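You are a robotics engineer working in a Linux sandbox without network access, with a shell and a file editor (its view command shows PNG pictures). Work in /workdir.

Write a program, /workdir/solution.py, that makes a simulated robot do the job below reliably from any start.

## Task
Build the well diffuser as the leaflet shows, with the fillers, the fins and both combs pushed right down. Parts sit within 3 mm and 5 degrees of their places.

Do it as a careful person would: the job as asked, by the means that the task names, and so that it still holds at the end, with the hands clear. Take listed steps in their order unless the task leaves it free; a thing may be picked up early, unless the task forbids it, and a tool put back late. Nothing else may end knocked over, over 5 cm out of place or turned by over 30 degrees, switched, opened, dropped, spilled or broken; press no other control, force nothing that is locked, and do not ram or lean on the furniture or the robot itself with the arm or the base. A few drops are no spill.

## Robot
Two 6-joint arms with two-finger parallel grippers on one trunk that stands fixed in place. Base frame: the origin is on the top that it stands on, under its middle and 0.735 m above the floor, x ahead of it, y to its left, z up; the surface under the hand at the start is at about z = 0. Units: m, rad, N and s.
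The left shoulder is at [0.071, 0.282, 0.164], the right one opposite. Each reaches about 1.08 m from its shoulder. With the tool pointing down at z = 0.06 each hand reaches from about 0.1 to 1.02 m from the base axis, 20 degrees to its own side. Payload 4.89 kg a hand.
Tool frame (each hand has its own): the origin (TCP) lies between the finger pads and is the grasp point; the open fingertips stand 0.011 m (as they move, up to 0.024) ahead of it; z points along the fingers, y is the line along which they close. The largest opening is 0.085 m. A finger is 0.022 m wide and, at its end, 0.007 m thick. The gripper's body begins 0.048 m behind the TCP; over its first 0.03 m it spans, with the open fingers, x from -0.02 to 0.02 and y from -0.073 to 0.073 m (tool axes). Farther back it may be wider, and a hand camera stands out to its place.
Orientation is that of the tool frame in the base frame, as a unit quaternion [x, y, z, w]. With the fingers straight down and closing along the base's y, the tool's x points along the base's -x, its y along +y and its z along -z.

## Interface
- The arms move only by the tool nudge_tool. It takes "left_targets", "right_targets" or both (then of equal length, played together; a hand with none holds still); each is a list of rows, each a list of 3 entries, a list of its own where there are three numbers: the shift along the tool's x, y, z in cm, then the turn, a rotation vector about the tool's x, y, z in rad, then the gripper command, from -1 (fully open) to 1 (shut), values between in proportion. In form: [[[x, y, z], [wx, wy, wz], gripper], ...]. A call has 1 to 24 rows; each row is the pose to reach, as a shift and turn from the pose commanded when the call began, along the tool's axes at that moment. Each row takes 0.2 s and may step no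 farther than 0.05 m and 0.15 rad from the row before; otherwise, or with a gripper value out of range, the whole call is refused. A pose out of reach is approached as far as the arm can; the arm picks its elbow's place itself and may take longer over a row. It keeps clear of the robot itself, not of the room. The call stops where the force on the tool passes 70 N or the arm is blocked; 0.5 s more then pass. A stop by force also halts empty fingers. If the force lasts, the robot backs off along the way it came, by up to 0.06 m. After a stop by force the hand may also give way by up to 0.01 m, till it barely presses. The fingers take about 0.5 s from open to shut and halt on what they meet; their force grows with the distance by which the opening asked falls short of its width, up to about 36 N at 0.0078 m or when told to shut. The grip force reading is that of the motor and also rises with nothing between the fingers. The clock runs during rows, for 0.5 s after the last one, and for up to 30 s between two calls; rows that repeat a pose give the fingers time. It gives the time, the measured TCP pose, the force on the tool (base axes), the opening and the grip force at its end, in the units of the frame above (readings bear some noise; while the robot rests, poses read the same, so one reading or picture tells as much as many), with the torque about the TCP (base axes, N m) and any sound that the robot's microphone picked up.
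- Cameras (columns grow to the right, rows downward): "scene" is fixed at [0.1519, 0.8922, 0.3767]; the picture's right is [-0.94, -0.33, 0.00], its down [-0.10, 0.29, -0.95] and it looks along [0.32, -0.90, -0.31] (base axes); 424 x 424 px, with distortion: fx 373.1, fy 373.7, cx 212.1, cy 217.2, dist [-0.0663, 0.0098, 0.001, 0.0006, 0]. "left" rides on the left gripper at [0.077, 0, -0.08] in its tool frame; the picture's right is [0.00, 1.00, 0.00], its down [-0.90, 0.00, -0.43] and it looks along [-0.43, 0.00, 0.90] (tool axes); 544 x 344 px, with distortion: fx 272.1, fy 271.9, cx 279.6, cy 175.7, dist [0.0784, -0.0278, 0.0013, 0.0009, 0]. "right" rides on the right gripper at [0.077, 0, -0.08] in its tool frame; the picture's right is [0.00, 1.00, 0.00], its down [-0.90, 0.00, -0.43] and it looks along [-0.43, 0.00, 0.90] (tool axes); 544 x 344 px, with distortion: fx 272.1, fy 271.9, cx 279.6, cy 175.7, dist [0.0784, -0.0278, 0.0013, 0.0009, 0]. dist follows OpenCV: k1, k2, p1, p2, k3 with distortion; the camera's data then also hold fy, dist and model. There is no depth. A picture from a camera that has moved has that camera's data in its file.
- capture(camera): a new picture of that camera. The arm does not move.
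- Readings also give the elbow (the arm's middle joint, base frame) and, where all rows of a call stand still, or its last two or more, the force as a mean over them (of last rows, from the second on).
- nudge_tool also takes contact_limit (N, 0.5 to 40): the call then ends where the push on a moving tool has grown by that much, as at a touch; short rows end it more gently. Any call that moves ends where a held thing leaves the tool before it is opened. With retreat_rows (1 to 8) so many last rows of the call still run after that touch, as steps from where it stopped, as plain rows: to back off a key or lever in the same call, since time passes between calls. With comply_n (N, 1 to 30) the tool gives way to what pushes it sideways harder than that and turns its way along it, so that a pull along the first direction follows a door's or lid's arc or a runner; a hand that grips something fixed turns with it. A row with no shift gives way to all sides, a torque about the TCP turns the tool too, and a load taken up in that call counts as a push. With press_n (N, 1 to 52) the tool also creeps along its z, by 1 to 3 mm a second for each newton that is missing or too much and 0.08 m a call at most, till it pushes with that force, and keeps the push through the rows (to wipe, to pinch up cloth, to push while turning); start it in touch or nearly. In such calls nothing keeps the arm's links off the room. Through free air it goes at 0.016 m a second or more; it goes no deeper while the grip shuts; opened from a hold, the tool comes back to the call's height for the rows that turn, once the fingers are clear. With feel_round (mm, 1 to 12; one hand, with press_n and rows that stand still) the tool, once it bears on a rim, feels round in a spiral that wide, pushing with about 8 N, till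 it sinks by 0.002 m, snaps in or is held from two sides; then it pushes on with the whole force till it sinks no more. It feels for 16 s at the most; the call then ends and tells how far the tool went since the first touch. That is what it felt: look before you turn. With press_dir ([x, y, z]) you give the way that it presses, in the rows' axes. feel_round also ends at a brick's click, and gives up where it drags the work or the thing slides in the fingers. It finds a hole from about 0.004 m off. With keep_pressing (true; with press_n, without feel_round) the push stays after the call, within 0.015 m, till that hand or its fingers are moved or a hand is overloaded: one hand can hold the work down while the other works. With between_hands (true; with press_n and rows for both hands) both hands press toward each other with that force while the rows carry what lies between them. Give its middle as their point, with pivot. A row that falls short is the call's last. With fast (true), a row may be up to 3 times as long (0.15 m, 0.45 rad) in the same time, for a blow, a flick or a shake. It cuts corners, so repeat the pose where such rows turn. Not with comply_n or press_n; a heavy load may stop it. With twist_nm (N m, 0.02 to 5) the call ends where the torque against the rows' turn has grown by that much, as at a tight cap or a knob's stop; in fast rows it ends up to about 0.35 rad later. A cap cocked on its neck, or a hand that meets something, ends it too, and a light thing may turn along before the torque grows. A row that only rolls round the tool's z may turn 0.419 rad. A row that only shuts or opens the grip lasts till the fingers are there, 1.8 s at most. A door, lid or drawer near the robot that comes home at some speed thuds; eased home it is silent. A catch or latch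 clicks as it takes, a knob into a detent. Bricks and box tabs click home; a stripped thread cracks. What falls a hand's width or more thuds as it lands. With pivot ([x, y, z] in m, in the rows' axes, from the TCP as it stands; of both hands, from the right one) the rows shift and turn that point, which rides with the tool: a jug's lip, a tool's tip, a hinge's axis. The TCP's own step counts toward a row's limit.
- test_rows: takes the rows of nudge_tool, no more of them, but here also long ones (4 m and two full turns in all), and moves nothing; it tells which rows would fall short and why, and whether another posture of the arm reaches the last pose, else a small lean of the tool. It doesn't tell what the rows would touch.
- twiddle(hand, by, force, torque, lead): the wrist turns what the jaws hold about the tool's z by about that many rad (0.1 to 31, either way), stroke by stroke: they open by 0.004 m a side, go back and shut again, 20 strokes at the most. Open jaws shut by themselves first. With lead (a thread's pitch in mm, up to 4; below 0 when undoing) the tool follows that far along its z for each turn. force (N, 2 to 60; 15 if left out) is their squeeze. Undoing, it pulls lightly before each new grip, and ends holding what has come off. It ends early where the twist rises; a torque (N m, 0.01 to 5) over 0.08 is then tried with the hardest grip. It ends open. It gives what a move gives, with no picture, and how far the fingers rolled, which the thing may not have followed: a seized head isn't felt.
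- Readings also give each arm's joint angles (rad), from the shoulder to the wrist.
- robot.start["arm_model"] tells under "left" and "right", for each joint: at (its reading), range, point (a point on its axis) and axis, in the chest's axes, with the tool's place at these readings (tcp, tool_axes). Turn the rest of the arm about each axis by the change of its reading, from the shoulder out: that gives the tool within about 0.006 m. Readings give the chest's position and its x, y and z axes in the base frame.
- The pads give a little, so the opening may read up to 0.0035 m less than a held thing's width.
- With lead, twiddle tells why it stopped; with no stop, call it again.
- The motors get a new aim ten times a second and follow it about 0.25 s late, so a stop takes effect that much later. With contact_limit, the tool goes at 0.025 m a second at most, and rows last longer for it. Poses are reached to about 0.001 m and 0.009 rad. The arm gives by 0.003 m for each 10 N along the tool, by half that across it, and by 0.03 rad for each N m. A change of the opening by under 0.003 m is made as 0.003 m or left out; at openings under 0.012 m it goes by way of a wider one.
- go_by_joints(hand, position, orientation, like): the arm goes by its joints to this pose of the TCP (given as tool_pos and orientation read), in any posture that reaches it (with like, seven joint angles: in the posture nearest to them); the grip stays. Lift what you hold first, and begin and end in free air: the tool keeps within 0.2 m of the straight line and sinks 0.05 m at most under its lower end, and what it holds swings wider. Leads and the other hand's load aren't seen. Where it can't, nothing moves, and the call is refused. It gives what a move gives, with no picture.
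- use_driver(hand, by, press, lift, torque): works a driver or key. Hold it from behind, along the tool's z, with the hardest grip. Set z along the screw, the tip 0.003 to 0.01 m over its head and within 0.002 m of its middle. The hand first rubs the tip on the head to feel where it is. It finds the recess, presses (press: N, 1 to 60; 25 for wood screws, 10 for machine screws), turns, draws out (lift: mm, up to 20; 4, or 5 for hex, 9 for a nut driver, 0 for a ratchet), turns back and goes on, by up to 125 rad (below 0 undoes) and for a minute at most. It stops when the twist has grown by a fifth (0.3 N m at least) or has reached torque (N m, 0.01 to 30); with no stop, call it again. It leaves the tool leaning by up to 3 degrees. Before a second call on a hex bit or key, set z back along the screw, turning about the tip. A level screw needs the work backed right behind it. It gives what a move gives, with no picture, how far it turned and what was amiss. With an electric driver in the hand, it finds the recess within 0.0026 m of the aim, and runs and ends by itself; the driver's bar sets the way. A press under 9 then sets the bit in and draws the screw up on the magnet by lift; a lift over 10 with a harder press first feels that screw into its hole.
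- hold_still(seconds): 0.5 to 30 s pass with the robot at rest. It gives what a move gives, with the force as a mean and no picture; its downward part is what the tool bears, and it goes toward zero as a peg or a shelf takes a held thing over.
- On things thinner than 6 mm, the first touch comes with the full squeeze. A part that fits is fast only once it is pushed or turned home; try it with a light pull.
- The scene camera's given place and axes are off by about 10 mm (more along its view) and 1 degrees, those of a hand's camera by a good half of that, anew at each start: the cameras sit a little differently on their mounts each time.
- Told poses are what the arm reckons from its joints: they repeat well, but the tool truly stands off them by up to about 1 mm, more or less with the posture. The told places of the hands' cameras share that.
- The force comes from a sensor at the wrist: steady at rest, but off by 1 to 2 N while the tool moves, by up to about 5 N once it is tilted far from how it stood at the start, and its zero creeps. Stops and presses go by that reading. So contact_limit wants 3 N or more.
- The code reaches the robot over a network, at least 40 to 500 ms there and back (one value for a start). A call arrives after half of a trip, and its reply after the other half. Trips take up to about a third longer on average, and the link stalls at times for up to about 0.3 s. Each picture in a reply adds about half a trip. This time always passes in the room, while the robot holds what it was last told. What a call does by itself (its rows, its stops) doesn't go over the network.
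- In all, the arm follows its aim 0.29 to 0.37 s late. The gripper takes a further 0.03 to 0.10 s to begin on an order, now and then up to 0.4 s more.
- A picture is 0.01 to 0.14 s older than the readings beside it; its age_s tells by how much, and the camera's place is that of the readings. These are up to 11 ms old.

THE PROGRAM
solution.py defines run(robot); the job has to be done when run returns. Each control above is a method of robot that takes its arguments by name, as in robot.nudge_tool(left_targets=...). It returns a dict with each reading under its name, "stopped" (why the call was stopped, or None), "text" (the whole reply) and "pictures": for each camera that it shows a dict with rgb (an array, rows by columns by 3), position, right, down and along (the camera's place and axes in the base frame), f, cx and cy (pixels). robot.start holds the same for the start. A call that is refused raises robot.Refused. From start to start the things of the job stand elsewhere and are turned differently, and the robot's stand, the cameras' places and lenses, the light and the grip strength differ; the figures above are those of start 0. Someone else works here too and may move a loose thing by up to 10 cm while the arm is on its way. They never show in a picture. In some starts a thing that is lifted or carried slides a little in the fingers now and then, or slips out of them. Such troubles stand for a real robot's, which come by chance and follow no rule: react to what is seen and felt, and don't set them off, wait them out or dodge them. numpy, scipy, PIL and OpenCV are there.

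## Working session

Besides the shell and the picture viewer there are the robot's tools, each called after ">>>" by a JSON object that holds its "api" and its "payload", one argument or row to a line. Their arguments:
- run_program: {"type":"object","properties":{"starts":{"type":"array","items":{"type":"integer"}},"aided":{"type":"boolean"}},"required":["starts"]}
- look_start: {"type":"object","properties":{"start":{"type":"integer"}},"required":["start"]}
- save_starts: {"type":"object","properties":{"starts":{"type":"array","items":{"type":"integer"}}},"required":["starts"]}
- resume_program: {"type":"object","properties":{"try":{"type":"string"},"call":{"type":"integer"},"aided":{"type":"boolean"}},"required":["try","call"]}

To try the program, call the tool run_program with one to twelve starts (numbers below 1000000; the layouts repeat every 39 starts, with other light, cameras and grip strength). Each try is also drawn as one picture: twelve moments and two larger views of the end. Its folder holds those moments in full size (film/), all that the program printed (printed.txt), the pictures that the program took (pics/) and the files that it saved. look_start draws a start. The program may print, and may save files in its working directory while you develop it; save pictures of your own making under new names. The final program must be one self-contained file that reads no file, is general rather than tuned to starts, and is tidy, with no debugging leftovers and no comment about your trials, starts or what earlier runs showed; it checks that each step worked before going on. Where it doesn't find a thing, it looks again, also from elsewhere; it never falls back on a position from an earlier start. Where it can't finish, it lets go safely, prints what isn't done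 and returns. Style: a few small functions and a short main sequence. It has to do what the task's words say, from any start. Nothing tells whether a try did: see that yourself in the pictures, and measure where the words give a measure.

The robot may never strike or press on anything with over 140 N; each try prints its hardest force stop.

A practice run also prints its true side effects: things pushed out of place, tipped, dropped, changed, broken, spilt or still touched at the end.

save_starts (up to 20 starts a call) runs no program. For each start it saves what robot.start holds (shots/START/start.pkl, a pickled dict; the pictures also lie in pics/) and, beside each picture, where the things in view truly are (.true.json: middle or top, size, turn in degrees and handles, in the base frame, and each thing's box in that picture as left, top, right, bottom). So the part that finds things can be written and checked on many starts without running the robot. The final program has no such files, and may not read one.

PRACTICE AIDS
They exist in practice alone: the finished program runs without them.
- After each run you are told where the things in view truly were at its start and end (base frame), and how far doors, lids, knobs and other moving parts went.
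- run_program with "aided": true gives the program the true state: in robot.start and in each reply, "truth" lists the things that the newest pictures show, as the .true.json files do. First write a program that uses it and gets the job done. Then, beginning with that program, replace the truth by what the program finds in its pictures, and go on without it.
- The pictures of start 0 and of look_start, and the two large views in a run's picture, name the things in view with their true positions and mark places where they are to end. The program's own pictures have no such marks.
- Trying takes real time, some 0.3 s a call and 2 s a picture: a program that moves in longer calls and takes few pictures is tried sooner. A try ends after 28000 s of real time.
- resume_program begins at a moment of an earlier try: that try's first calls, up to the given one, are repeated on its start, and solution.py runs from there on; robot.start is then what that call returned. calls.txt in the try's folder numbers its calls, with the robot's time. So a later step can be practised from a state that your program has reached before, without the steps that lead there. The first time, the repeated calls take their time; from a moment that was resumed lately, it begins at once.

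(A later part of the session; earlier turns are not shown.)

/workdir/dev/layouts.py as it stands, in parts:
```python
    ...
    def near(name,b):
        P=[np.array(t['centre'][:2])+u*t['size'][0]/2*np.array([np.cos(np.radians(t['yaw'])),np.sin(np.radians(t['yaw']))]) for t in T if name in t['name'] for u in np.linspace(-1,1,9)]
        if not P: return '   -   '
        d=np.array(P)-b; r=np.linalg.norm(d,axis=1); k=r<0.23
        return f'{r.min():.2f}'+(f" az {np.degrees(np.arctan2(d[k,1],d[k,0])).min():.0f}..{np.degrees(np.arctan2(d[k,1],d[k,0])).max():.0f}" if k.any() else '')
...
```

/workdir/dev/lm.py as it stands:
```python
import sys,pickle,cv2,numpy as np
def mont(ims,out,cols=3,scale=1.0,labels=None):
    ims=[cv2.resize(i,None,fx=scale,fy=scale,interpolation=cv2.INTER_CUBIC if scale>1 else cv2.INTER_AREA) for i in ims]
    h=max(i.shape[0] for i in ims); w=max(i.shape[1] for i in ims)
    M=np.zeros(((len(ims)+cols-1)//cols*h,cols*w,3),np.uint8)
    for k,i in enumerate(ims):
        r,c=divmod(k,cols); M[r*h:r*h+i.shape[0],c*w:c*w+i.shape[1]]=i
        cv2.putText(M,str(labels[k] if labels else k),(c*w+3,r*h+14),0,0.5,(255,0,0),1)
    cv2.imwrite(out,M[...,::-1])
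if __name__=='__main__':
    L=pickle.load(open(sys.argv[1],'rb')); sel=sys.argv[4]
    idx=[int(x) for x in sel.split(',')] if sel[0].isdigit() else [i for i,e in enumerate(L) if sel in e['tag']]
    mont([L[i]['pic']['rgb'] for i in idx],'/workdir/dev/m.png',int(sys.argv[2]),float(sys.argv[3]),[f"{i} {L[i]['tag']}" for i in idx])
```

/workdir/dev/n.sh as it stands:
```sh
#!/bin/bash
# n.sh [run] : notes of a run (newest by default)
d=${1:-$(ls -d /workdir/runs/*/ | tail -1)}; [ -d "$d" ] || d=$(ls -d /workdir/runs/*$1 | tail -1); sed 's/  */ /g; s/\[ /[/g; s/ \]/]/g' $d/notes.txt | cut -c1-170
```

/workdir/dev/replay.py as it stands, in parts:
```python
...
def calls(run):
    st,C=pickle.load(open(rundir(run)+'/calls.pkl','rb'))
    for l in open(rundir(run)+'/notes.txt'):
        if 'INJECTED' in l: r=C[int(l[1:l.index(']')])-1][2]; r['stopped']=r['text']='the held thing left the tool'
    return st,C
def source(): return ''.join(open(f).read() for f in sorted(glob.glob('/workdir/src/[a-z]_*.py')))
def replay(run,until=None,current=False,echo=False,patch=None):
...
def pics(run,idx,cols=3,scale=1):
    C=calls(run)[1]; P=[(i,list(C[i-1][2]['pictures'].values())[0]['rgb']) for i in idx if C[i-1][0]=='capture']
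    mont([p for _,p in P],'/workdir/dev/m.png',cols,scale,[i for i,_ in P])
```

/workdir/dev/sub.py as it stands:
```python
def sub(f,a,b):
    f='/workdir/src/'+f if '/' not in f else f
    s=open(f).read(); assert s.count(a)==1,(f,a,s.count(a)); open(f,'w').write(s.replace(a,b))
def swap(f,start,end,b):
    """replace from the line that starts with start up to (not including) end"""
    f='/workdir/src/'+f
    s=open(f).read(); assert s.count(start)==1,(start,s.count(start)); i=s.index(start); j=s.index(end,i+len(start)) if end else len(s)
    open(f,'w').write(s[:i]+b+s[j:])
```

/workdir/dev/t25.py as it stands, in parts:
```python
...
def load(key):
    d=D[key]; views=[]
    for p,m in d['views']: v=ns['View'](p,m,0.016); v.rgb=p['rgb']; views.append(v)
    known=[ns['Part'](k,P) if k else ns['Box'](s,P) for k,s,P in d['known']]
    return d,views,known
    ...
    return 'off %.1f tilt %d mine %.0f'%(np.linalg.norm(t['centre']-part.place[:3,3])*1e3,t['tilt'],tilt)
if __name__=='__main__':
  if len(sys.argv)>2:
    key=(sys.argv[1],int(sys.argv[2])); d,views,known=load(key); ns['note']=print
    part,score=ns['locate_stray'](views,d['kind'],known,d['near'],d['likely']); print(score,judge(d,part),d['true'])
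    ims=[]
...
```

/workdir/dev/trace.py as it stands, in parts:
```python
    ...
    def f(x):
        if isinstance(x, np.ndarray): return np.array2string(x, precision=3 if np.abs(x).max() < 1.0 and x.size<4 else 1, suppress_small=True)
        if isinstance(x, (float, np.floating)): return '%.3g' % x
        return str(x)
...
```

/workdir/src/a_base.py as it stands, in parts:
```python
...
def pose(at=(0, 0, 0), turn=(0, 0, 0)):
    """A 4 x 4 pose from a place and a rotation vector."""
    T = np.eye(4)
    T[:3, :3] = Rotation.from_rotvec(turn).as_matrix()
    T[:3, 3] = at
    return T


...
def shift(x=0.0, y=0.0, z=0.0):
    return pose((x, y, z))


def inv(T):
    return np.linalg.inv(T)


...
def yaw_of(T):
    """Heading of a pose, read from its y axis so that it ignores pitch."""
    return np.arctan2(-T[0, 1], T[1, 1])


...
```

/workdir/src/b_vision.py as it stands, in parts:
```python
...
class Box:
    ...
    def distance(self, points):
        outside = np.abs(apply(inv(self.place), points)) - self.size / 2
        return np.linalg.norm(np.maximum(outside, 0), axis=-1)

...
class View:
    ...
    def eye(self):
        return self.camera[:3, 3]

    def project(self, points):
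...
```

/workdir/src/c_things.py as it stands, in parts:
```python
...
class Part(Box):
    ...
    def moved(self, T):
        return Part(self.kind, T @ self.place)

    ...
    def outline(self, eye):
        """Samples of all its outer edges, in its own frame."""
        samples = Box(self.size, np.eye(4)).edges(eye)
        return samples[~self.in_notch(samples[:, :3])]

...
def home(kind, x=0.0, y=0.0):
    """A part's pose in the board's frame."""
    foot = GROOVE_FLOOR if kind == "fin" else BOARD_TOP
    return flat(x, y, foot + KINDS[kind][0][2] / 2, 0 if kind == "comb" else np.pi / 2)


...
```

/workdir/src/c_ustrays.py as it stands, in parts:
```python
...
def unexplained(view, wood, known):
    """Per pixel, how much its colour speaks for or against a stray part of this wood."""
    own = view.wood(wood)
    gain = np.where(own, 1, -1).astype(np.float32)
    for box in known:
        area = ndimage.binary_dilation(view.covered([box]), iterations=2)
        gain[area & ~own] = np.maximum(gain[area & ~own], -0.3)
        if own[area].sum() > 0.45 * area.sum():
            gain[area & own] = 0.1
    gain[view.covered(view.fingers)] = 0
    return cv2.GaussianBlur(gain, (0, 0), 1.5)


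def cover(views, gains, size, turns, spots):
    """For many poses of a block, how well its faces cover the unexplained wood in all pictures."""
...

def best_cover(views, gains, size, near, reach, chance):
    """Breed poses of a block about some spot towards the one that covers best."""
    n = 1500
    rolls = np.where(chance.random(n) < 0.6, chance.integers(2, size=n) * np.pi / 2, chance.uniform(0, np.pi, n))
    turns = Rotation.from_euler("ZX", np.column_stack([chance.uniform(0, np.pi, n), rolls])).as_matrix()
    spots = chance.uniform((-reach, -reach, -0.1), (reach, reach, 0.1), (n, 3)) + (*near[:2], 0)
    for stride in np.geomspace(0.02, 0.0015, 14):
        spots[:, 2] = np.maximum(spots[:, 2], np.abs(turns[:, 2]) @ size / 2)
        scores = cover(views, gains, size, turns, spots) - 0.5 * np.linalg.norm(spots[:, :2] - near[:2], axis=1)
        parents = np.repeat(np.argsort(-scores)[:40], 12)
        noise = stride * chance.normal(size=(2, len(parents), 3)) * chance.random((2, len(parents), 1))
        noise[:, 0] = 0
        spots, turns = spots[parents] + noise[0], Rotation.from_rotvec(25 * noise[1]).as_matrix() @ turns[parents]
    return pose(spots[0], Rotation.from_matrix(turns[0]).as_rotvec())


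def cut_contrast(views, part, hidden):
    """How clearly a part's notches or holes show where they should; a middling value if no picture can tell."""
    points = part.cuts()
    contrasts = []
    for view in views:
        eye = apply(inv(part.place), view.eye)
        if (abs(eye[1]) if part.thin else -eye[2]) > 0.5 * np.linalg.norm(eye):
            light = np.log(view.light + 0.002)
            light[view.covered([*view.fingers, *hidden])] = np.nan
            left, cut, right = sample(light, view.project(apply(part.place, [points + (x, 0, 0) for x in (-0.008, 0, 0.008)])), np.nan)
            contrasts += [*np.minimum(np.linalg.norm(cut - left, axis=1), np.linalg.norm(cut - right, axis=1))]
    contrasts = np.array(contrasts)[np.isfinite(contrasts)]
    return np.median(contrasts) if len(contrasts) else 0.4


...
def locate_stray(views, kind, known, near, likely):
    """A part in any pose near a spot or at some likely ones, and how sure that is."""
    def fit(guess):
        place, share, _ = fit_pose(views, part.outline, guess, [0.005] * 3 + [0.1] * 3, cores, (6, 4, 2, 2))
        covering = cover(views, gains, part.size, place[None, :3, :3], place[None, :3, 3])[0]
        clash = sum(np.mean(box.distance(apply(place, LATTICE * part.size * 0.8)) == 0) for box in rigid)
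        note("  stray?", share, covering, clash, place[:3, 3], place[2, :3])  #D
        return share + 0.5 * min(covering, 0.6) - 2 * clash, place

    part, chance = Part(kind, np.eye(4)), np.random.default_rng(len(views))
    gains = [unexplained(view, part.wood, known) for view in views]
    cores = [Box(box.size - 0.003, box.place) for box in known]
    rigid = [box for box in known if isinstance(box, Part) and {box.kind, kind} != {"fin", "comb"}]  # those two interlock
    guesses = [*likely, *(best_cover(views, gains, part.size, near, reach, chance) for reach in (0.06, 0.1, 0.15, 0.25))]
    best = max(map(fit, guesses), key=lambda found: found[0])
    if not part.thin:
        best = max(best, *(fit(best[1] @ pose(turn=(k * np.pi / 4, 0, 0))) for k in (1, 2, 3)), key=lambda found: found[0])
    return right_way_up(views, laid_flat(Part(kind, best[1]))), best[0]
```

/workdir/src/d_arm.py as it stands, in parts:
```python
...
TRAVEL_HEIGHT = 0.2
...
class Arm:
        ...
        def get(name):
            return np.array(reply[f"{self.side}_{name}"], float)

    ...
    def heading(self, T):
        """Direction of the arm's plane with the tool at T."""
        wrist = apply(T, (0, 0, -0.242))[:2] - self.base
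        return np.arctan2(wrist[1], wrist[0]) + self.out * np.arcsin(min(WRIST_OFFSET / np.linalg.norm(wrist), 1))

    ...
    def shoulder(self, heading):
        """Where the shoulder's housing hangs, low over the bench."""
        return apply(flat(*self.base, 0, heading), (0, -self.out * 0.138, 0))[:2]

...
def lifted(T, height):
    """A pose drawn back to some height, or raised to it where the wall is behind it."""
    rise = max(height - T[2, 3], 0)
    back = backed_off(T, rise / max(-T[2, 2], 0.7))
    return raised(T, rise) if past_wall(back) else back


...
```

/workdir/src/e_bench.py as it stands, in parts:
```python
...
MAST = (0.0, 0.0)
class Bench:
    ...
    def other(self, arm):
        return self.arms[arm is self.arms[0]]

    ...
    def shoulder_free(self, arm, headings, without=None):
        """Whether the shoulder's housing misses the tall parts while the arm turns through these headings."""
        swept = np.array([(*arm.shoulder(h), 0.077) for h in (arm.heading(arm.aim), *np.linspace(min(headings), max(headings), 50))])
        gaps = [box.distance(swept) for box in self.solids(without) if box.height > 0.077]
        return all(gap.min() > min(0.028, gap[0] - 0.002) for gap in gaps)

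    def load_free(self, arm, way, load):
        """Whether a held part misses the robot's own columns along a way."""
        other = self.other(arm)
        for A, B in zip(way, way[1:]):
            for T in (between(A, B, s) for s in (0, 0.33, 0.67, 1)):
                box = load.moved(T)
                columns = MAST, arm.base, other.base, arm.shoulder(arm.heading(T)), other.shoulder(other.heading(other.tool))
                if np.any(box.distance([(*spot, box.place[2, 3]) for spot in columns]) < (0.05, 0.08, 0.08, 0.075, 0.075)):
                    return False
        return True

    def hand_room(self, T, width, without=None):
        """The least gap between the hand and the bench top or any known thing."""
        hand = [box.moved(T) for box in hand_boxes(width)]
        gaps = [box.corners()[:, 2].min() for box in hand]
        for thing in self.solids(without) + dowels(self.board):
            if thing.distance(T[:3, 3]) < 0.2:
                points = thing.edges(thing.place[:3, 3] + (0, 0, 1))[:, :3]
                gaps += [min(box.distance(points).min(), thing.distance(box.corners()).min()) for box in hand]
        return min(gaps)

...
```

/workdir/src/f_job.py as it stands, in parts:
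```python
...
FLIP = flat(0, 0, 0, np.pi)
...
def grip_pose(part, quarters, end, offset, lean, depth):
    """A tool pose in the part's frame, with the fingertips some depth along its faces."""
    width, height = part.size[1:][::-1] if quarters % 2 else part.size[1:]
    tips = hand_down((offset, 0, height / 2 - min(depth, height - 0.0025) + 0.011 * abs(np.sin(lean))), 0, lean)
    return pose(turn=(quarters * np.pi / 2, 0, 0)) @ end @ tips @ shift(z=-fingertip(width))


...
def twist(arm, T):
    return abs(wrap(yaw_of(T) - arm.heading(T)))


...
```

```bash
cd /workdir/dev; cat > t34.py <<'E'
from replay import *
ns=replay('039_start11',until=136)
globals().update(ns); b=bench; f=ns['frames']; part=f['install']['part']; home=f['install']['home']
arm=b.arms[1]
print(part.place[:3,3],np.degrees(yaw_of(part.place)),[(p.kind,p.place[:2,3]) for p in b.loose if not p.kind=='fin'])
for lean in (0,.25,.5,.75):
  for off in (0,.03,-.03):
    for e,end in enumerate((np.eye(4),FLIP)):
      for depth in (0.02,0.0135,0.0105):
        g=grip_pose(part,0,end,off,lean,depth); goal=part.place@g
        r1,r2=b.hand_room(goal,.029,part),b.hand_room(b.board@home@g,.029,part)
        if min(r1,r2)>0.001: break
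      box=part; T=goal
      cols=MAST, arm.base, arm.shoulder(arm.heading(T))
      print(lean,off,e,depth,'%.3f %.3f'%(r1,r2),'cols',box.distance([(*s,box.place[2,3]) for s in cols]),b.load_free(arm,[goal,lifted(goal,TRAVEL_HEIGHT)],part.moved(inv(goal))),'tool',goal[:3,3],'head %.2f twist %.2f'%(arm.heading(goal),twist(arm,goal)),b.shoulder_free(arm,[arm.heading(goal)],part))
E
python3 t34.py
```

```text
[ 0.22 -0.39  0.02] 148.34541717501762 [('comb', array([ 0.3 , -0.52])), ('comb', array([ 0.3 , -0.48])), ('middling filler', array([ 0.22, -0.39])), ('high filler', array([ 0.4 , -0.36]))]
0 0 0 0.02 0.016 0.015 cols [0.4  0.12 0.04] False tool [ 0.22 -0.39  0.04] head -0.83 twist 2.86 True
0 0 1 0.02 0.016 0.015 cols [0.4  0.12 0.04] False tool [ 0.22 -0.39  0.04] head -0.83 twist 0.28 True
0 0.03 0 0.02 0.016 0.003 cols [0.4  0.12 0.01] False tool [ 0.19 -0.38  0.04] head -1.00 twist 2.69 True
0 0.03 1 0.02 0.016 0.003 cols [0.4  0.12 0.05] False tool [ 0.24 -0.41  0.04] head -0.76 twist 0.21 True
0 -0.03 0 0.02 0.016 0.003 cols [0.4  0.12 0.05] False tool [ 0.24 -0.41  0.04] head -0.76 twist 2.93 True
0 -0.03 1 0.02 0.016 0.003 cols [0.4  0.12 0.01] False tool [ 0.19 -0.38  0.04] head -1.00 twist 0.45 True
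0.25 0 0 0.02 0.016 0.015 cols [0.4  0.12 0.01] False tool [ 0.21 -0.39  0.04] head -1.05 twist 2.65 True
0.25 0 1 0.02 0.016 0.015 cols [0.4  0.12 0.05] False tool [ 0.22 -0.4   0.04] head -0.72 twist 0.17 True
0.25 0.03 0 0.02 0.016 0.004 cols [0.4  0.12 0.04] False tool [ 0.19 -0.38  0.04] head -0.80 twist 2.90 True
0.25 0.03 1 0.02 0.011 0.004 cols [0.4  0.12 0.06] False tool [ 0.25 -0.41  0.04] head -0.69 twist 0.14 True
0.25 -0.03 0 0.02 0.016 0.004 cols [0.4  0.12 0.  ] False tool [ 0.24 -0.41  0.04] head -1.09 twist 2.60 True
0.25 -0.03 1 0.02 0.016 0.004 cols [0.4  0.12 0.05] False tool [ 0.2  -0.38  0.04] head -0.75 twist 0.20 True
0.5 0 0 0.02 0.016 0.010 cols [0.4  0.12 0.08] True tool [ 0.21 -0.39  0.04] head -0.50 twist 3.09 True
0.5 0 1 0.02 0.006 0.010 cols [0.4  0.12 0.06] False tool [ 0.23 -0.4   0.04] head -0.67 twist 0.12 True
0.5 0.03 0 0.02 0.016 0.006 cols [0.4  0.12 0.12] True tool [ 0.18 -0.37  0.04] head -0.23 twist 2.82 True
0.5 0.03 1 0.02 0.002 0.006 cols [0.4  0.12 0.06] False tool [ 0.25 -0.42  0.04] head -0.66 twist 0.11 True
0.5 -0.03 0 0.02 0.016 0.006 cols [0.4  0.12 0.04] False tool [ 0.23 -0.4   0.04] head -0.78 twist 2.91 True
0.5 -0.03 1 0.02 0.016 0.006 cols [0.4  0.12 0.06] False tool [ 0.2  -0.38  0.04] head -0.69 twist 0.14 True
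0.75 0 0 0.02 0.016 0.003 cols [0.4  0.12 0.14] True tool [ 0.21 -0.39  0.04] head -0.04 twist 2.63 True
0.75 0 1 0.0105 0.000 0.012 cols [0.4  0.12 0.06] False tool [ 0.23 -0.4   0.05] head -0.65 twist 0.10 True
0.75 0.03 0 0.02 0.016 0.005 cols [0.4  0.12 0.18] True tool [ 0.18 -0.37  0.04] head 0.37 twist 2.22 True
0.75 0.03 1 0.0105 0.000 0.012 cols [0.4  0.12 0.06] False tool [ 0.26 -0.42  0.05] head -0.64 twist 0.09 True
0.75 -0.03 0 0.02 0.016 0.003 cols [0.4  0.12 0.11] True tool [ 0.23 -0.4   0.04] head -0.28 twist 2.87 True
0.75 -0.03 1 0.02 0.010 0.003 cols [0.4  0.12 0.06] False tool [ 0.21 -0.39  0.04] head -0.66 twist 0.11 True
```

```bash
cd /workdir/dev; python3 - <<'E'
from sub import *
swap('e_bench.py','''        other = self.other(arm)
        for A, B in zip(way, way[1:]):''','    def hand_room','''        other = self.other(arm)
        for A, B in zip(way, way[1:]):
            for T in (between(A, B, s) for s in (0, 0.33, 0.67, 1)):
                box, z = load.moved(T), (T @ load.place)[2, 3]
                spots = [(*foot, z) for foot in (MAST, arm.base, other.base)]
                spots += [(*one.shoulder(one.heading(tool)), max(z, 0.12)) for one, tool in ((arm, T), (other, other.tool))]
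                if np.any(box.distance(spots) < (0.05, 0.08, 0.08, 0.075, 0.075)):
                    return False
        return True

''')
E
./n.sh 039_start5 | awk -F'[][]' '$2>=160' | cut -c1-130
```

```text
[160] part high filler 0.86 0.863 [0.3 0.1 5.6] [-0.273 -0.527] -3.53
[163] pinch True [0.271 -0.231 -0.107] [0.3 0.6 0.5]
[164] gripped 0.0285
[169] board 0.977 outline 0 [-0.172 0.207] 0.158
[169] true in hand [0.78 0.111 -0.655] tilt 0
[169] held 0.912 change [1. 0.4 -1.2] -16.5
[172] lowered True off [0.172 0.464 0.805] [0.9 0.2 0.3]
[174] push 10 -> [1.5 0.4 2.5] [-0.3 -0.2 0.]
[174] pushed False off [-0.128 0.464 -0.995] [1.5 0.4 2.5]
[177] leans []
[177] board 0.924 outline 0 [0.403 0.18] 0.189
[177] check 80 0
[182] == fin left at [0.455 0.267 0.045] grip 0 [0.016 -0. 0.041] -1.22e-16
[190] part fin 0.755 0.896 [0.2 0.1 2.4] [0.242 0.008] -4.82
[190] ends 0.819
[192] pinch True [-0. 0.6 1.1] [0.4 0.1 1.]
[193] gripped 0.0039
[198] board 0.905 outline 5 [0.9 -1.4] -1.94
[198] true in hand [3. 0.9 -15.9] tilt 0
[201] push 11.4 -> [0.6 -0.9 3.3] [-0.2 0.3 0.1]
[201] rested [0.7 0. 15.6] [-3.8 -0.7 -5.4] [0.6 -0.9 3.3]
[203] board 0.896 outline 0 [-0.244 0.265] 0.888
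[203] true in hand [2. 0.8 -15.4] tilt 1
[206] push 11.6 -> [-0.2 -0.4 1.7] [0. 0. 0.1]
[206] rested [0.1 0.3 15.7] [4.5 1.3 7.2] [-0.2 -0.4 1.7]
[208] board 0.893 outline 0 [-0.147 -0.165] -0.115
[208] true in hand [2. 0.9 -15.4] tilt 0
[211] push 11.7 -> [0.3 0.2 0.6] [-0.4 0.5 0.1]
[211] rested [-1.1 -0.3 15.4] [-2.8 1. -2.9] [0.3 0.2 0.6]
[213] board 0.888 outline 0 [0.189 0.061] 0.377
[213] true in hand [2.6 0.7 -15.2] tilt 0
[216] push 11.4 -> [0.1 0.6 1.] [-0.3 0.6 -0.1]
[216] rested [-0.1 1.4 15.2] [-3.8 -0.7 -2.5] [0.1 0.6 1.]
```

```bash
cd /workdir/dev; python3 - <<'E'
import glob,re,numpy as np
D={}
for f in sorted(glob.glob('/workdir/runs/03[3-9]*/notes.txt')):
    kind=None;first=False
    for l in open(f):
        w=l.split()
        if len(w)>2 and w[1]=='==': kind='filler' if 'filler' in l else w[2]; first=True
        if 'true in hand' in l and first:
            v=[float(x) for x in re.findall(r'\[([^\]]*)\]',l)[1].split()]; t=int(w[-1]); first=False
            D.setdefault(kind,[]).append((*v,t))
for k,v in D.items():
    v=np.array(v); print(k,len(v)); print(v[(abs(v[:,[0,2]]).max(1)>2.2)|(v[:,3]>2)].tolist())
E
```

```text
filler 226
[[0.8, 0.0, -3.6, 1.0], [0.7, 0.1, -2.5, 0.0], [-1.2, 0.6, -2.9, 0.0], [0.8, 0.3, -2.4, 0.0]]
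fin 330
[[14.7, 0.4, -1.5, 3.0], [16.1, -0.2, -0.2, 0.0], [15.7, -0.1, 1.2, 0.0], [16.2, -0.1, -0.5, 0.0], [16.7, -0.3, 0.7, 0.0], [1.3, 0.2, -3.1, 3.0], [1.9, -0.9, -3.5, 4.0], [2.1, -0.3, -2.7, 2.0], [1.5, -0.6, -2.3, 3.0], [-0.8, 0.7, -3.1, 2.0], [2.4, 0.3, -0.3, 0.0], [2.9, -0.6, -6.7, 5.0], [1.9, -0.4, -5.9, 4.0], [-0.4, -0.5, -3.3, 2.0], [0.8, -0.2, -2.4, 3.0], [2.2, -0.4, -2.6, 3.0], [1.8, -0.8, -2.2, 3.0], [2.3, -0.6, -5.1, 4.0], [1.6, -0.9, -3.3, 3.0], [1.9, -0.3, -4.7, 4.0], [-2.7, -0.2, -2.8, 2.0], [-2.6, -0.5, -0.0, 0.0], [3.0, 0.9, -15.9, 0.0]]
comb 71
[[-11.5, 0.8, -0.0, 0.0], [-1.1, 0.6, -4.2, 3.0], [3.2, -0.3, -11.7, 9.0], [-6.8, -0.3, 1.1, 15.0], [-2.1, 0.2, -5.8, 0.0], [-1.9, -0.2, -8.5, 7.0], [0.6, 0.5, -4.1, 3.0], [-0.0, 0.5, -3.8, 3.0], [0.8, 0.9, -3.8, 3.0]]
```

```bash
cd /workdir/dev; cat > t35.py <<'E'
from replay import *
import multiprocessing as mp
def one(run):
    out=[]
    C=calls(run)[1]
    def patch(ns):
        old=ns['locate_stray']
        def ls(views,kind,known,near,likely):
            T=[t for v in views for t in C[v.call-1][2].get('truth',[]) if kind in t['name'].replace(' well','') and 'holder' not in t['name']]
            out.append(dict(run=run,call=ns['R'].i,kind=kind,near=near,likely=likely,truth=T,known=[(getattr(b,'kind',None),b.size,b.place) for b in known],
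              views=[(list(C[v.call-1][2]['pictures'].values())[0],v.mount,v.opening) for v in views]))
            return old(views,kind,known,near,likely)
        ns['locate_stray']=ls
        V=ns['View'].__init__
        def init(s,p,m,o): V(s,p,m,o); s.opening=o; ns['views'].clear()
        ns['View'].__init__=init
    replay(run,patch=patch)
    for o in out: pickle.dump(o,open(f'/workdir/dev/strays/{run}_{o["call"]}.pkl','wb'))
    return run,len(out)
if __name__=='__main__':
    os.makedirs('strays',exist_ok=True)
    with mp.Pool(2,maxtasksperchild=1) as p:
        for r in p.imap(one,sys.argv[1:]): print(r,flush=True)
E
time OMP_NUM_THREADS=1 timeout 570 python3 t35.py 039_start10 039_start0 039_start3 039_start6 036_start28 035_start23 036_start33; ls strays; cat t25.py | head -50
```

```text
Not finished: the comb is out of reach. Still to go in: comb
Not finished: the fin is out of reach. Still to go in: fin, fin, fin, fin, fin, comb, comb
Not finished: the fin is out of reach. Still to go in: fin, fin, fin, fin, fin, fin, fin, fin, comb, comb
('039_start10', 14)
('039_start0', 3)
('039_start3', 1)
('039_start6', 1)
Not finished: a fallen comb was not found. Still to go in: comb, comb
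('036_start28', 6)
('035_start23', 4)
('036_start33', 2)
035_start23_254.pkl
035_start23_606.pkl
035_start23_631.pkl
035_start23_656.pkl
036_start28_116.pkl
036_start28_154.pkl
036_start28_193.pkl
036_start28_306.pkl
036_start28_347.pkl
036_start28_861.pkl
036_start33_324.pkl
036_start33_632.pkl
039_start0_394.pkl
039_start0_495.pkl
039_start0_778.pkl
039_start10_1036.pkl
039_start10_1061.pkl
039_start10_1100.pkl
039_start10_282.pkl
039_start10_383.pkl
039_start10_638.pkl
039_start10_663.pkl
039_start10_811.pkl
039_start10_836.pkl
039_start10_861.pkl
039_start10_955.pkl
039_start10_981.pkl
039_start10_99.pkl
039_start10_999.pkl
039_start3_385.pkl
039_start6_210.pkl
from replay import *
import sys,cv2,time
D=pickle.load(open('st.pkl','rb')); ns={'note':lambda *a:None}; exec(source(),ns)
def load(key):
    d=D[key]; views=[]
    for p,m in d['views']: v=ns['View'](p,m,0.016); v.rgb=p['rgb']; views.append(v)
    known=[ns['Part'](k,P) if k else ns['Box'](s,P) for k,s,P in d['known']]
    return d,views,known
def draw(v,part,im=None):
    im=v.rgb.copy() if im is None else im
    for p in v.project(ns['apply'](part.place,part.outline(ns['apply'](np.linalg.inv(part.place),v.eye))[:,:3])): cv2.circle(im,(int(round(p[0])),int(round(p[1]))),0,(0,0,255),-1)
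    return im
def judge(d,part):
    if not d['true']: return 'no truth'
    t=min(d['true'],key=lambda t:np.linalg.norm(t['centre']-part.place[:3,3])); tilt=np.degrees(np.arccos(np.clip(part.place[2,2],-1,1)))
    return 'off %.1f tilt %d mine %.0f'%(np.linalg.norm(t['centre']-part.place[:3,3])*1e3,t['tilt'],tilt)
if __name__=='__main__':
  if len(sys.argv)>2:
    key=(sys.argv[1],int(sys.argv[2])); d,views,known=load(key); ns['note']=print
    part,score=ns['locate_stray'](views,d['kind'],known,d['near'],d['likely']); print(score,judge(d,part),d['true'])
    ims=[]
    for v in views[1::2][:3] if len(sys.argv)<4 else [views[int(k)] for k in sys.argv[3]]:
        g=ns['unexplained'](v,part.wood,known); c=v.project(part.place[:3,3]).astype(int); x,y=np.clip(c-(110,80),0,(324,184))
        ims+=[draw(v,part)[y:y+160,x:x+220],draw(v,part,np.repeat((g*127+128).astype(np.uint8)[...,None],3,2))[y:y+160,x:x+220]]
    mont(ims[::2]+ims[1::2],'m.png',3,2.2)
  else:
    for key in D:
        if len(sys.argv)>1 and sys.argv[1] not in key[0]+D[key]['kind']: continue
        d,views,known=load(key); t=time.time(); part,score=ns['locate_stray'](views,d['kind'],known,d['near'],d['likely'])
        print(key,d['kind'],len(views),'score %.2f'%score,judge(d,part),'%.0fs'%(time.time()-t),flush=True)
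real	3m24.102s
user	6m6.413s
sys	0m4.028s
```

```bash
cd /workdir/dev; python3 - <<'E'
import pickle
D=pickle.load(open('st.pkl','rb'))
for (run,call),d in D.items():
    d=dict(d); d['truth']=d.pop('true'); d['views']=[(p,m,0.016) for p,m in d['views']]
    pickle.dump(d,open(f'strays/{run}_{call}.pkl','wb'))
print(len(D))
E
cat > t25.py <<'E'
"""t25.py [filter] : evaluate the stray finder;  t25.py name show [view indices]"""
from replay import *
import sys,cv2,time
ns={'note':lambda *a:None}; exec(source(),ns)
def load(f):
    d=pickle.load(open(f,'rb')); views=[]
    for p,m,o in d['views']: v=ns['View'](p,m,o); v.rgb=p['rgb']; views.append(v)
    known=[ns['Part'](k,P) if k else ns['Box'](s,P) for k,s,P in d['known']]
    return d,views,known
def draw(v,part,im=None):
    im=v.rgb.copy() if im is None else im
    for p in v.project(ns['apply'](part.place,part.outline(ns['apply'](np.linalg.inv(part.place),v.eye))[:,:3])): cv2.circle(im,(int(round(p[0])),int(round(p[1]))),0,(0,0,255),-1)
    return im
def judge(d,part):
    if not d['truth']: return 'no truth'
    t=min(d['truth'],key=lambda t:np.linalg.norm(t['centre']-part.place[:3,3])); tilt=np.degrees(np.arccos(np.clip(part.place[2,2],-1,1)))
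    return 'off %5.1f tilt %3d mine %3.0f  from near %.0f'%(np.linalg.norm(t['centre']-part.place[:3,3])*1e3,t['tilt'],tilt,np.linalg.norm((t['centre']-d['near'])[:2])*1e3)
def one(f):
    d,views,known=load(f); t=time.time(); part,score=ns['locate_stray'](views,d['kind'],known,d['near'],d['likely'])
    return ' '.join([os.path.basename(f)[:-4].ljust(18),d['kind'][:6].ljust(6),str(len(views)),'score %.2f'%score,judge(d,part),'%.0fs'%(time.time()-t)])
if __name__=='__main__':
  if len(sys.argv)>2:
    d,views,known=load(f'strays/{sys.argv[1]}.pkl'); ns['note']=print
    part,score=ns['locate_stray'](views,d['kind'],known,d['near'],d['likely']); print(score,judge(d,part),d['near'],{(tuple(t['centre']),t['yaw'],t['tilt']) for t in d['truth']})
    ims=[]
    for v in views[1::2][:3] if len(sys.argv)<4 else [views[int(k)] for k in sys.argv[3]]:
        g=ns['unexplained'](v,part.wood,known)
        ims+=[draw(v,part),draw(v,part,np.repeat((g*127+128).astype(np.uint8)[...,None],3,2))]
    mont(ims[::2]+ims[1::2],'m.png',3,1)
  else:
    import multiprocessing as mp
    F=[f for f in sorted(glob.glob('strays/*.pkl')) if len(sys.argv)<2 or sys.argv[1] in f+pickle.load(open(f,'rb'))['kind']]
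    with mp.Pool(2) as p:
        for r in p.imap(one,F): print(r,flush=True)
E
python3 t25.py 039_start0_778 show; cp m.png m2.png; python3 t25.py 039_start10_955 show
```

```text
30
  stray? 0.0 -0.03150529099692739 0.0 [ 0.39 -0.44  0.04] [-0. -0.  1.]
  stray? 0.3049645390070922 -0.05276477157858613 0.0 [ 0.31 -0.01  0.04] [-0.    0.18  0.98]
  stray? 0.4371584699453552 0.4914979305246146 0.0 [ 0.35 -0.16  0.04] [ 0.29  0.96 -0.02]
  stray? 0.38181818181818183 0.619475814782201 0.0 [ 0.34 -0.16  0.03] [-0.32  0.95 -0.05]
  stray? 0.39723926380368096 0.6043235671374484 0.0 [ 0.34 -0.16  0.04] [-0.32  0.95 -0.03]
  stray? 0.42213114754098363 0.4863336987722687 0.0 [ 0.35 -0.16  0.04] [ 0.29  0.96 -0.03]
  cuts [0.1, 0.08]
0.697239263803681 off  27.1 tilt  72 mine  92  from near 111 [ 0.26 -0.11  0.25] {((0.316, -0.122, 0.05), 2.0, 0), ((0.357, -0.167, 0.013), 3.0, 72)}
  stray? 0.6476190476190476 -0.010858502989223457 0.0 [ 0.21 -0.63  0.03] [0.32 0.42 0.85]
  stray? 0.35706214689265536 -0.05784097750218332 0.0 [ 0.3  -0.21  0.05] [-0.01 -0.04  1.  ]
  stray? 0.46476510067114096 0.052112096847918336 0.024 [ 0.31 -0.24  0.04] [0.09 0.   1.  ]
  stray? 0.3979416809605489 0.05189446249619144 0.016 [ 0.28 -0.21  0.07] [0.27 0.01 0.96]
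  stray? 0.4541595925297114 0.05460395278565735 0.024 [ 0.31 -0.24  0.04] [0.09 0.   1.  ]
  stray? 0.41687763713080167 0.05425006003374422 0.0 [ 0.29 -0.21  0.06] [0.27 0.01 0.96]
  cuts [0.07, 0.02]
0.6421897961244359 off 343.8 tilt   0 mine  32  from near 126 [ 0.32 -0.24  0.25] {((0.308, -0.098, 0.05), 177.0, 0), ((0.395, -0.34, 0.032), 131.0, 0)}
```

View /workdir/dev/m2.png

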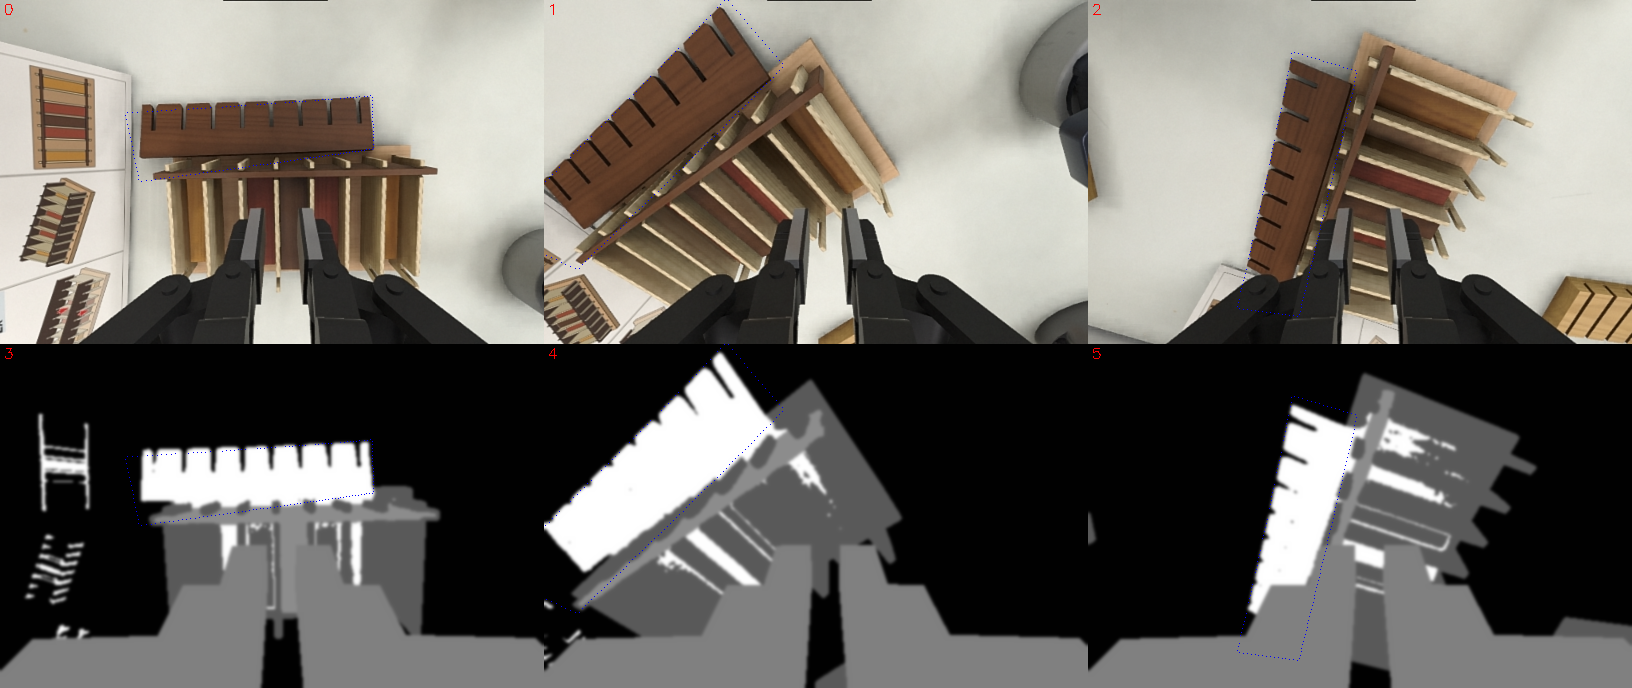

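View /workdir/dev/m.png

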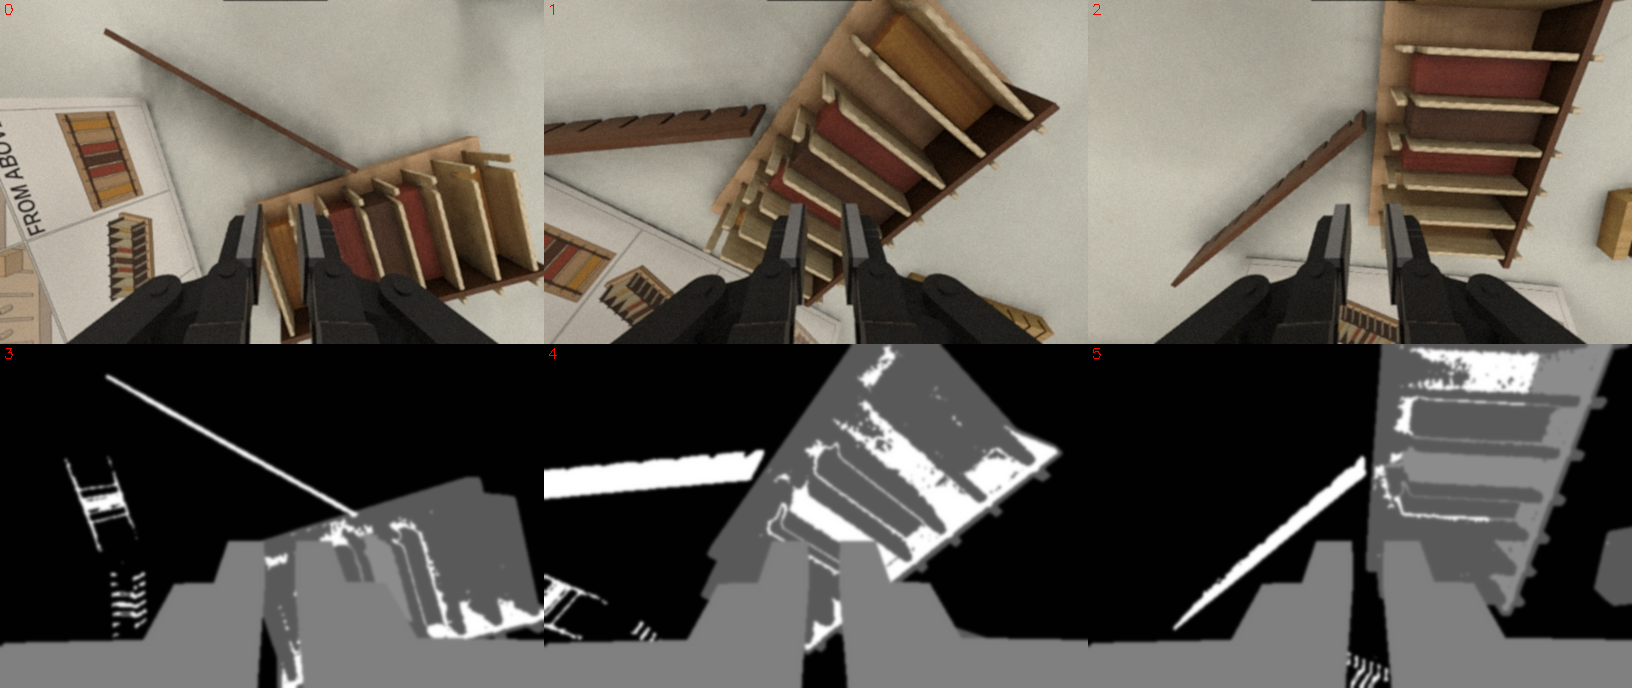

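```bash
cd /workdir/dev; time OMP_NUM_THREADS=1 python3 t25.py | tee base.txt
```

```text
031_start0_123     low fi 8 score 1.21 off   1.3 tilt 100 mine 100  from near 55 6s
031_start0_158     low fi 8 score 1.23 off   0.5 tilt 100 mine 101  from near 53 6s
031_start0_193     low fi 8 score 1.23 off   1.5 tilt 100 mine 101  from near 50 6s
031_start0_228     low fi 8 score 1.23 off   1.1 tilt 100 mine 101  from near 51 7s
031_start0_307     low fi 8 score 1.26 off   0.9 tilt   0 mine   0  from near 34 6s
031_start0_388     middli 8 score 1.16 off   0.8 tilt   0 mine   0  from near 10 7s
031_start0_465     middli 8 score 1.17 off   1.2 tilt   0 mine   0  from near 60 6s
031_start0_528     high f 8 score 1.17 off   1.0 tilt   0 mine   0  from near 43 7s
031_start0_620     fin    8 score 0.83 off   1.2 tilt   0 mine   0  from near 33 5s
031_start0_687     fin    8 score 1.03 off   0.8 tilt  90 mine  90  from near 36 6s
031_start0_87      low fi 8 score 1.21 off   0.9 tilt 100 mine 100  from near 59 5s
031_start7_189     high f 8 score 0.94 off   1.8 tilt   0 mine   3  from near 6 7s
032_start0_188     middli 8 score 1.21 off   1.4 tilt   0 mine   0  from near 2 6s
032_start0_291     high f 8 score 1.12 off   1.0 tilt 130 mine 129  from near 115 7s
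032_start0_316     high f 8 score 1.15 off   1.1 tilt 130 mine 129  from near 4 7s
032_start0_421     fin    8 score 0.64 off   1.1 tilt  25 mine  28  from near 84 5s
032_start0_88      low fi 8 score 1.21 off   0.7 tilt  98 mine  98  from near 70 6s
032_start3_246     high f 8 score 0.99 off   1.5 tilt   0 mine   1  from near 7 7s
032_start3_93      low fi 8 score 1.18 off   1.6 tilt   0 mine   2  from near 0 6s
032_start7_156     middli 8 score 1.12 off   0.9 tilt   0 mine   0  from near 48 6s
032_start7_194     middli 8 score 1.17 off   0.7 tilt   0 mine   0  from near 70 6s
032_start7_307     fin    8 score 1.09 off   1.3 tilt 111 mine 112  from near 49 5s
032_start9_198     middli 8 score 1.25 off   0.4 tilt   0 mine   0  from near 33 5s
032_start9_255     middli 8 score 1.16 off   0.3 tilt 126 mine 125  from near 43 6s
032_start9_289     middli 8 score 1.19 off   0.7 tilt 126 mine 126  from near 74 5s
032_start9_322     middli 8 score 1.23 off   0.5 tilt 127 mine 126  from near 76 6s
032_start9_355     middli 8 score 1.19 off   0.6 tilt 127 mine 126  from near 77 6s
032_start9_388     middli 8 score 1.23 off   1.0 tilt 127 mine 126  from near 75 6s
032_start9_422     middli 8 score 1.22 off   0.5 tilt 127 mine 126  from near 77 6s
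032_start9_457     middli 8 score 1.21 off   0.6 tilt 127 mine 126  from near 76 6s
035_start23_254    fin    8 score 0.90 off   0.7 tilt   0 mine   0  from near 15 5s
035_start23_606    comb   8 score 0.87 off   0.2 tilt   0 mine   0  from near 0 6s
035_start23_631    comb   8 score 0.86 off   0.4 tilt   0 mine   0  from near 0 6s
035_start23_656    comb   8 score 0.85 off   0.2 tilt   0 mine   0  from near 0 6s
036_start28_116    low fi 8 score 1.19 off   0.5 tilt 180 mine 180  from near 87 6s
036_start28_154    low fi 8 score 1.24 off   0.6 tilt 180 mine 180  from near 99 6s
036_start28_193    low fi 8 score 1.23 off   0.8 tilt   0 mine   0  from near 91 6s
036_start28_306    high f 8 score 1.13 off   0.4 tilt   0 mine   0  from near 52 7s
036_start28_347    high f 8 score 1.23 off   0.9 tilt  90 mine  90  from near 99 8s
036_start28_861    comb   8 score 0.93 off   1.1 tilt   0 mine   0  from near 48 5s
036_start33_324    fin    8 score 0.84 off   0.4 tilt   3 mine   3  from near 16 6s
036_start33_632    comb   8 score 1.00 off   0.5 tilt   0 mine   0  from near 55 5s
039_start0_394     fin    8 score 1.11 off   1.0 tilt  84 mine  83  from near 31 6s
039_start0_495     fin    8 score 1.14 off   1.1 tilt  83 mine  82  from near 56 4s
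039_start0_778     comb   8 score 0.70 off  27.1 tilt  72 mine  92  from near 111 6s
039_start10_1036   comb   7 score 0.53 off 140.5 tilt   0 mine  54  from near 276 4s
039_start10_1061   comb   8 score 0.85 off  11.1 tilt   0 mine   0  from near 77 5s
039_start10_1100   comb   8 score 0.92 off   0.6 tilt   0 mine   0  from near 18 5s
039_start10_282    fin    8 score 1.05 off   0.7 tilt  80 mine  80  from near 30 5s
039_start10_383    fin    8 score 1.09 off   1.3 tilt  79 mine  78  from near 22 5s
039_start10_638    fin    8 score 1.13 off   0.4 tilt  90 mine  90  from near 133 5s
039_start10_663    fin    8 score 1.15 off   0.6 tilt  90 mine  90  from near 0 6s
039_start10_811    comb   8 score 0.59 off 109.1 tilt   0 mine   0  from near 127 6s
039_start10_836    comb   8 score 0.71 off   6.0 tilt   0 mine   0  from near 109 5s
039_start10_861    comb   8 score 0.89 off   0.7 tilt   0 mine   0  from near 6 5s
039_start10_955    comb   8 score 0.64 off 343.8 tilt   0 mine  32  from near 126 6s
039_start10_981    comb   8 score 0.32 off 342.6 tilt   0 mine  52  from near 344 6s
039_start10_99     low fi 8 score 1.14 off   1.3 tilt   0 mine   0  from near 44 6s
039_start10_999    comb   2 score 0.60 off 287.8 tilt   0 mine  72  from near 312 2s
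039_start3_385     fin    8 score 1.02 off   0.8 tilt  66 mine  65  from near 42 6s
039_start6_210     fin    8 score 1.09 off   1.3 tilt  73 mine  71  from near 54 5s
real	3m1.552s
user	5m51.926s
sys	0m2.997s
```

```bash
cd /workdir/dev; python3 - <<'E'
from sub import *
sub('c_ustrays.py','''        gain[area & ~own] = np.maximum(gain[area & ~own], -0.3)
        if own[area].sum() > 0.45 * area.sum():
            gain[area & own] = 0.1
''','''        gain[area] = np.clip(gain[area], -0.3, 0.1 if own[area].sum() > 0.45 * area.sum() else 0.4)
''')
swap('c_ustrays.py','def best_cover','def cut_contrast','''def best_cover(views, gains, size, near, reach, chance):
    """Breed poses of a block about some spot towards the one that covers best."""
    n = 3000
    rolls = np.where(chance.random(n) < 0.6, chance.integers(2, size=n) * np.pi / 2, chance.uniform(0, np.pi, n))
    turns = Rotation.from_euler("ZX", np.column_stack([chance.uniform(0, np.pi, n), rolls])).as_matrix()
    spots = chance.uniform((-reach, -reach, -0.1), (reach, reach, 0.1), (n, 3)) + (*near[:2], 0)
    levers = np.array([0.03, 0.4 * size[0], 0.4 * size[0]])
    for stride in np.geomspace(0.02, 0.0015, 20):
        spots[:, 2] = np.maximum(spots[:, 2], np.abs(turns[:, 2]) @ size / 2)
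        scores = cover(views, gains, size, turns, spots) - 0.3 * np.linalg.norm(spots[:, :2] - near[:2], axis=1) - spots[:, 2]
        parents = np.repeat(np.argsort(-scores)[:40], 12)
        noise = stride * chance.normal(size=(2, len(parents), 3)) * chance.random((2, len(parents), 3))
        noise[:, 0] = 0
        spots = spots[parents] + np.einsum("nij,nj->ni", turns[parents], noise[0] * (size[0] / 0.08, 1, 1))
        turns = turns[parents] @ Rotation.from_rotvec(noise[1] / levers).as_matrix()
    return pose(spots[0], Rotation.from_matrix(turns[0]).as_rotvec())


''')
sub('c_ustrays.py','''    guesses = [*likely, *(best_cover(views, gains, part.size, near, reach, chance) for reach in (0.06, 0.1, 0.15, 0.25))]
''','''    guesses = [place for place in likely if np.linalg.norm(place[:2, 3] - near[:2]) < 0.2]
    guesses += [best_cover(views, gains, part.size, near, reach, chance) for reach in (0.06, 0.1, 0.15, 0.25)]
''')
sub('c_ustrays.py','''    if not part.thin:
        best = max(best, *(fit(best[1] @ pose(turn=(k * np.pi / 4, 0, 0))) for k in (1, 2, 3)), key=lambda found: found[0])
''','''    changes = [shift(x) for x in (-0.02, -0.01, 0.01, 0.02)] if part.thin else [pose(turn=(k * np.pi / 4, 0, 0)) for k in (1, 2, 3)]
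    best = max(best, *(fit(best[1] @ change) for change in changes), key=lambda found: found[0])
''')
E
time OMP_NUM_THREADS=1 python3 t25.py comb
```

```text
035_start23_606    comb   8 score 0.83 off   0.2 tilt   0 mine   0  from near 0 8s
035_start23_631    comb   8 score 0.82 off   0.4 tilt   0 mine   0  from near 0 8s
035_start23_656    comb   8 score 0.81 off   0.2 tilt   0 mine   0  from near 0 7s
036_start28_861    comb   8 score 0.90 off   1.1 tilt   0 mine   0  from near 48 8s
036_start33_632    comb   8 score 0.97 off   0.5 tilt   0 mine   0  from near 55 7s
039_start0_778     comb   8 score 0.92 off   0.7 tilt  72 mine  71  from near 111 7s
039_start10_1036   comb   7 score 0.61 off  24.8 tilt   0 mine 112  from near 276 7s
039_start10_1061   comb   8 score 0.93 off   1.2 tilt   0 mine   0  from near 77 7s
039_start10_1100   comb   8 score 0.92 off   0.6 tilt   0 mine   0  from near 18 8s
039_start10_811    comb   8 score 0.93 off   0.7 tilt   0 mine   0  from near 127 7s
039_start10_836    comb   8 score 0.87 off   0.7 tilt   0 mine   0  from near 109 8s
039_start10_861    comb   8 score 0.90 off   0.7 tilt   0 mine   0  from near 6 7s
039_start10_955    comb   8 score 0.67 off 110.2 tilt   0 mine   0  from near 126 8s
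039_start10_981    comb   8 score 0.69 off  41.8 tilt   0 mine  99  from near 344 8s
039_start10_999    comb   2 score 0.55 off 274.2 tilt   0 mine  76  from near 312 2s
real	0m57.264s
user	1m47.056s
sys	0m3.128s
```

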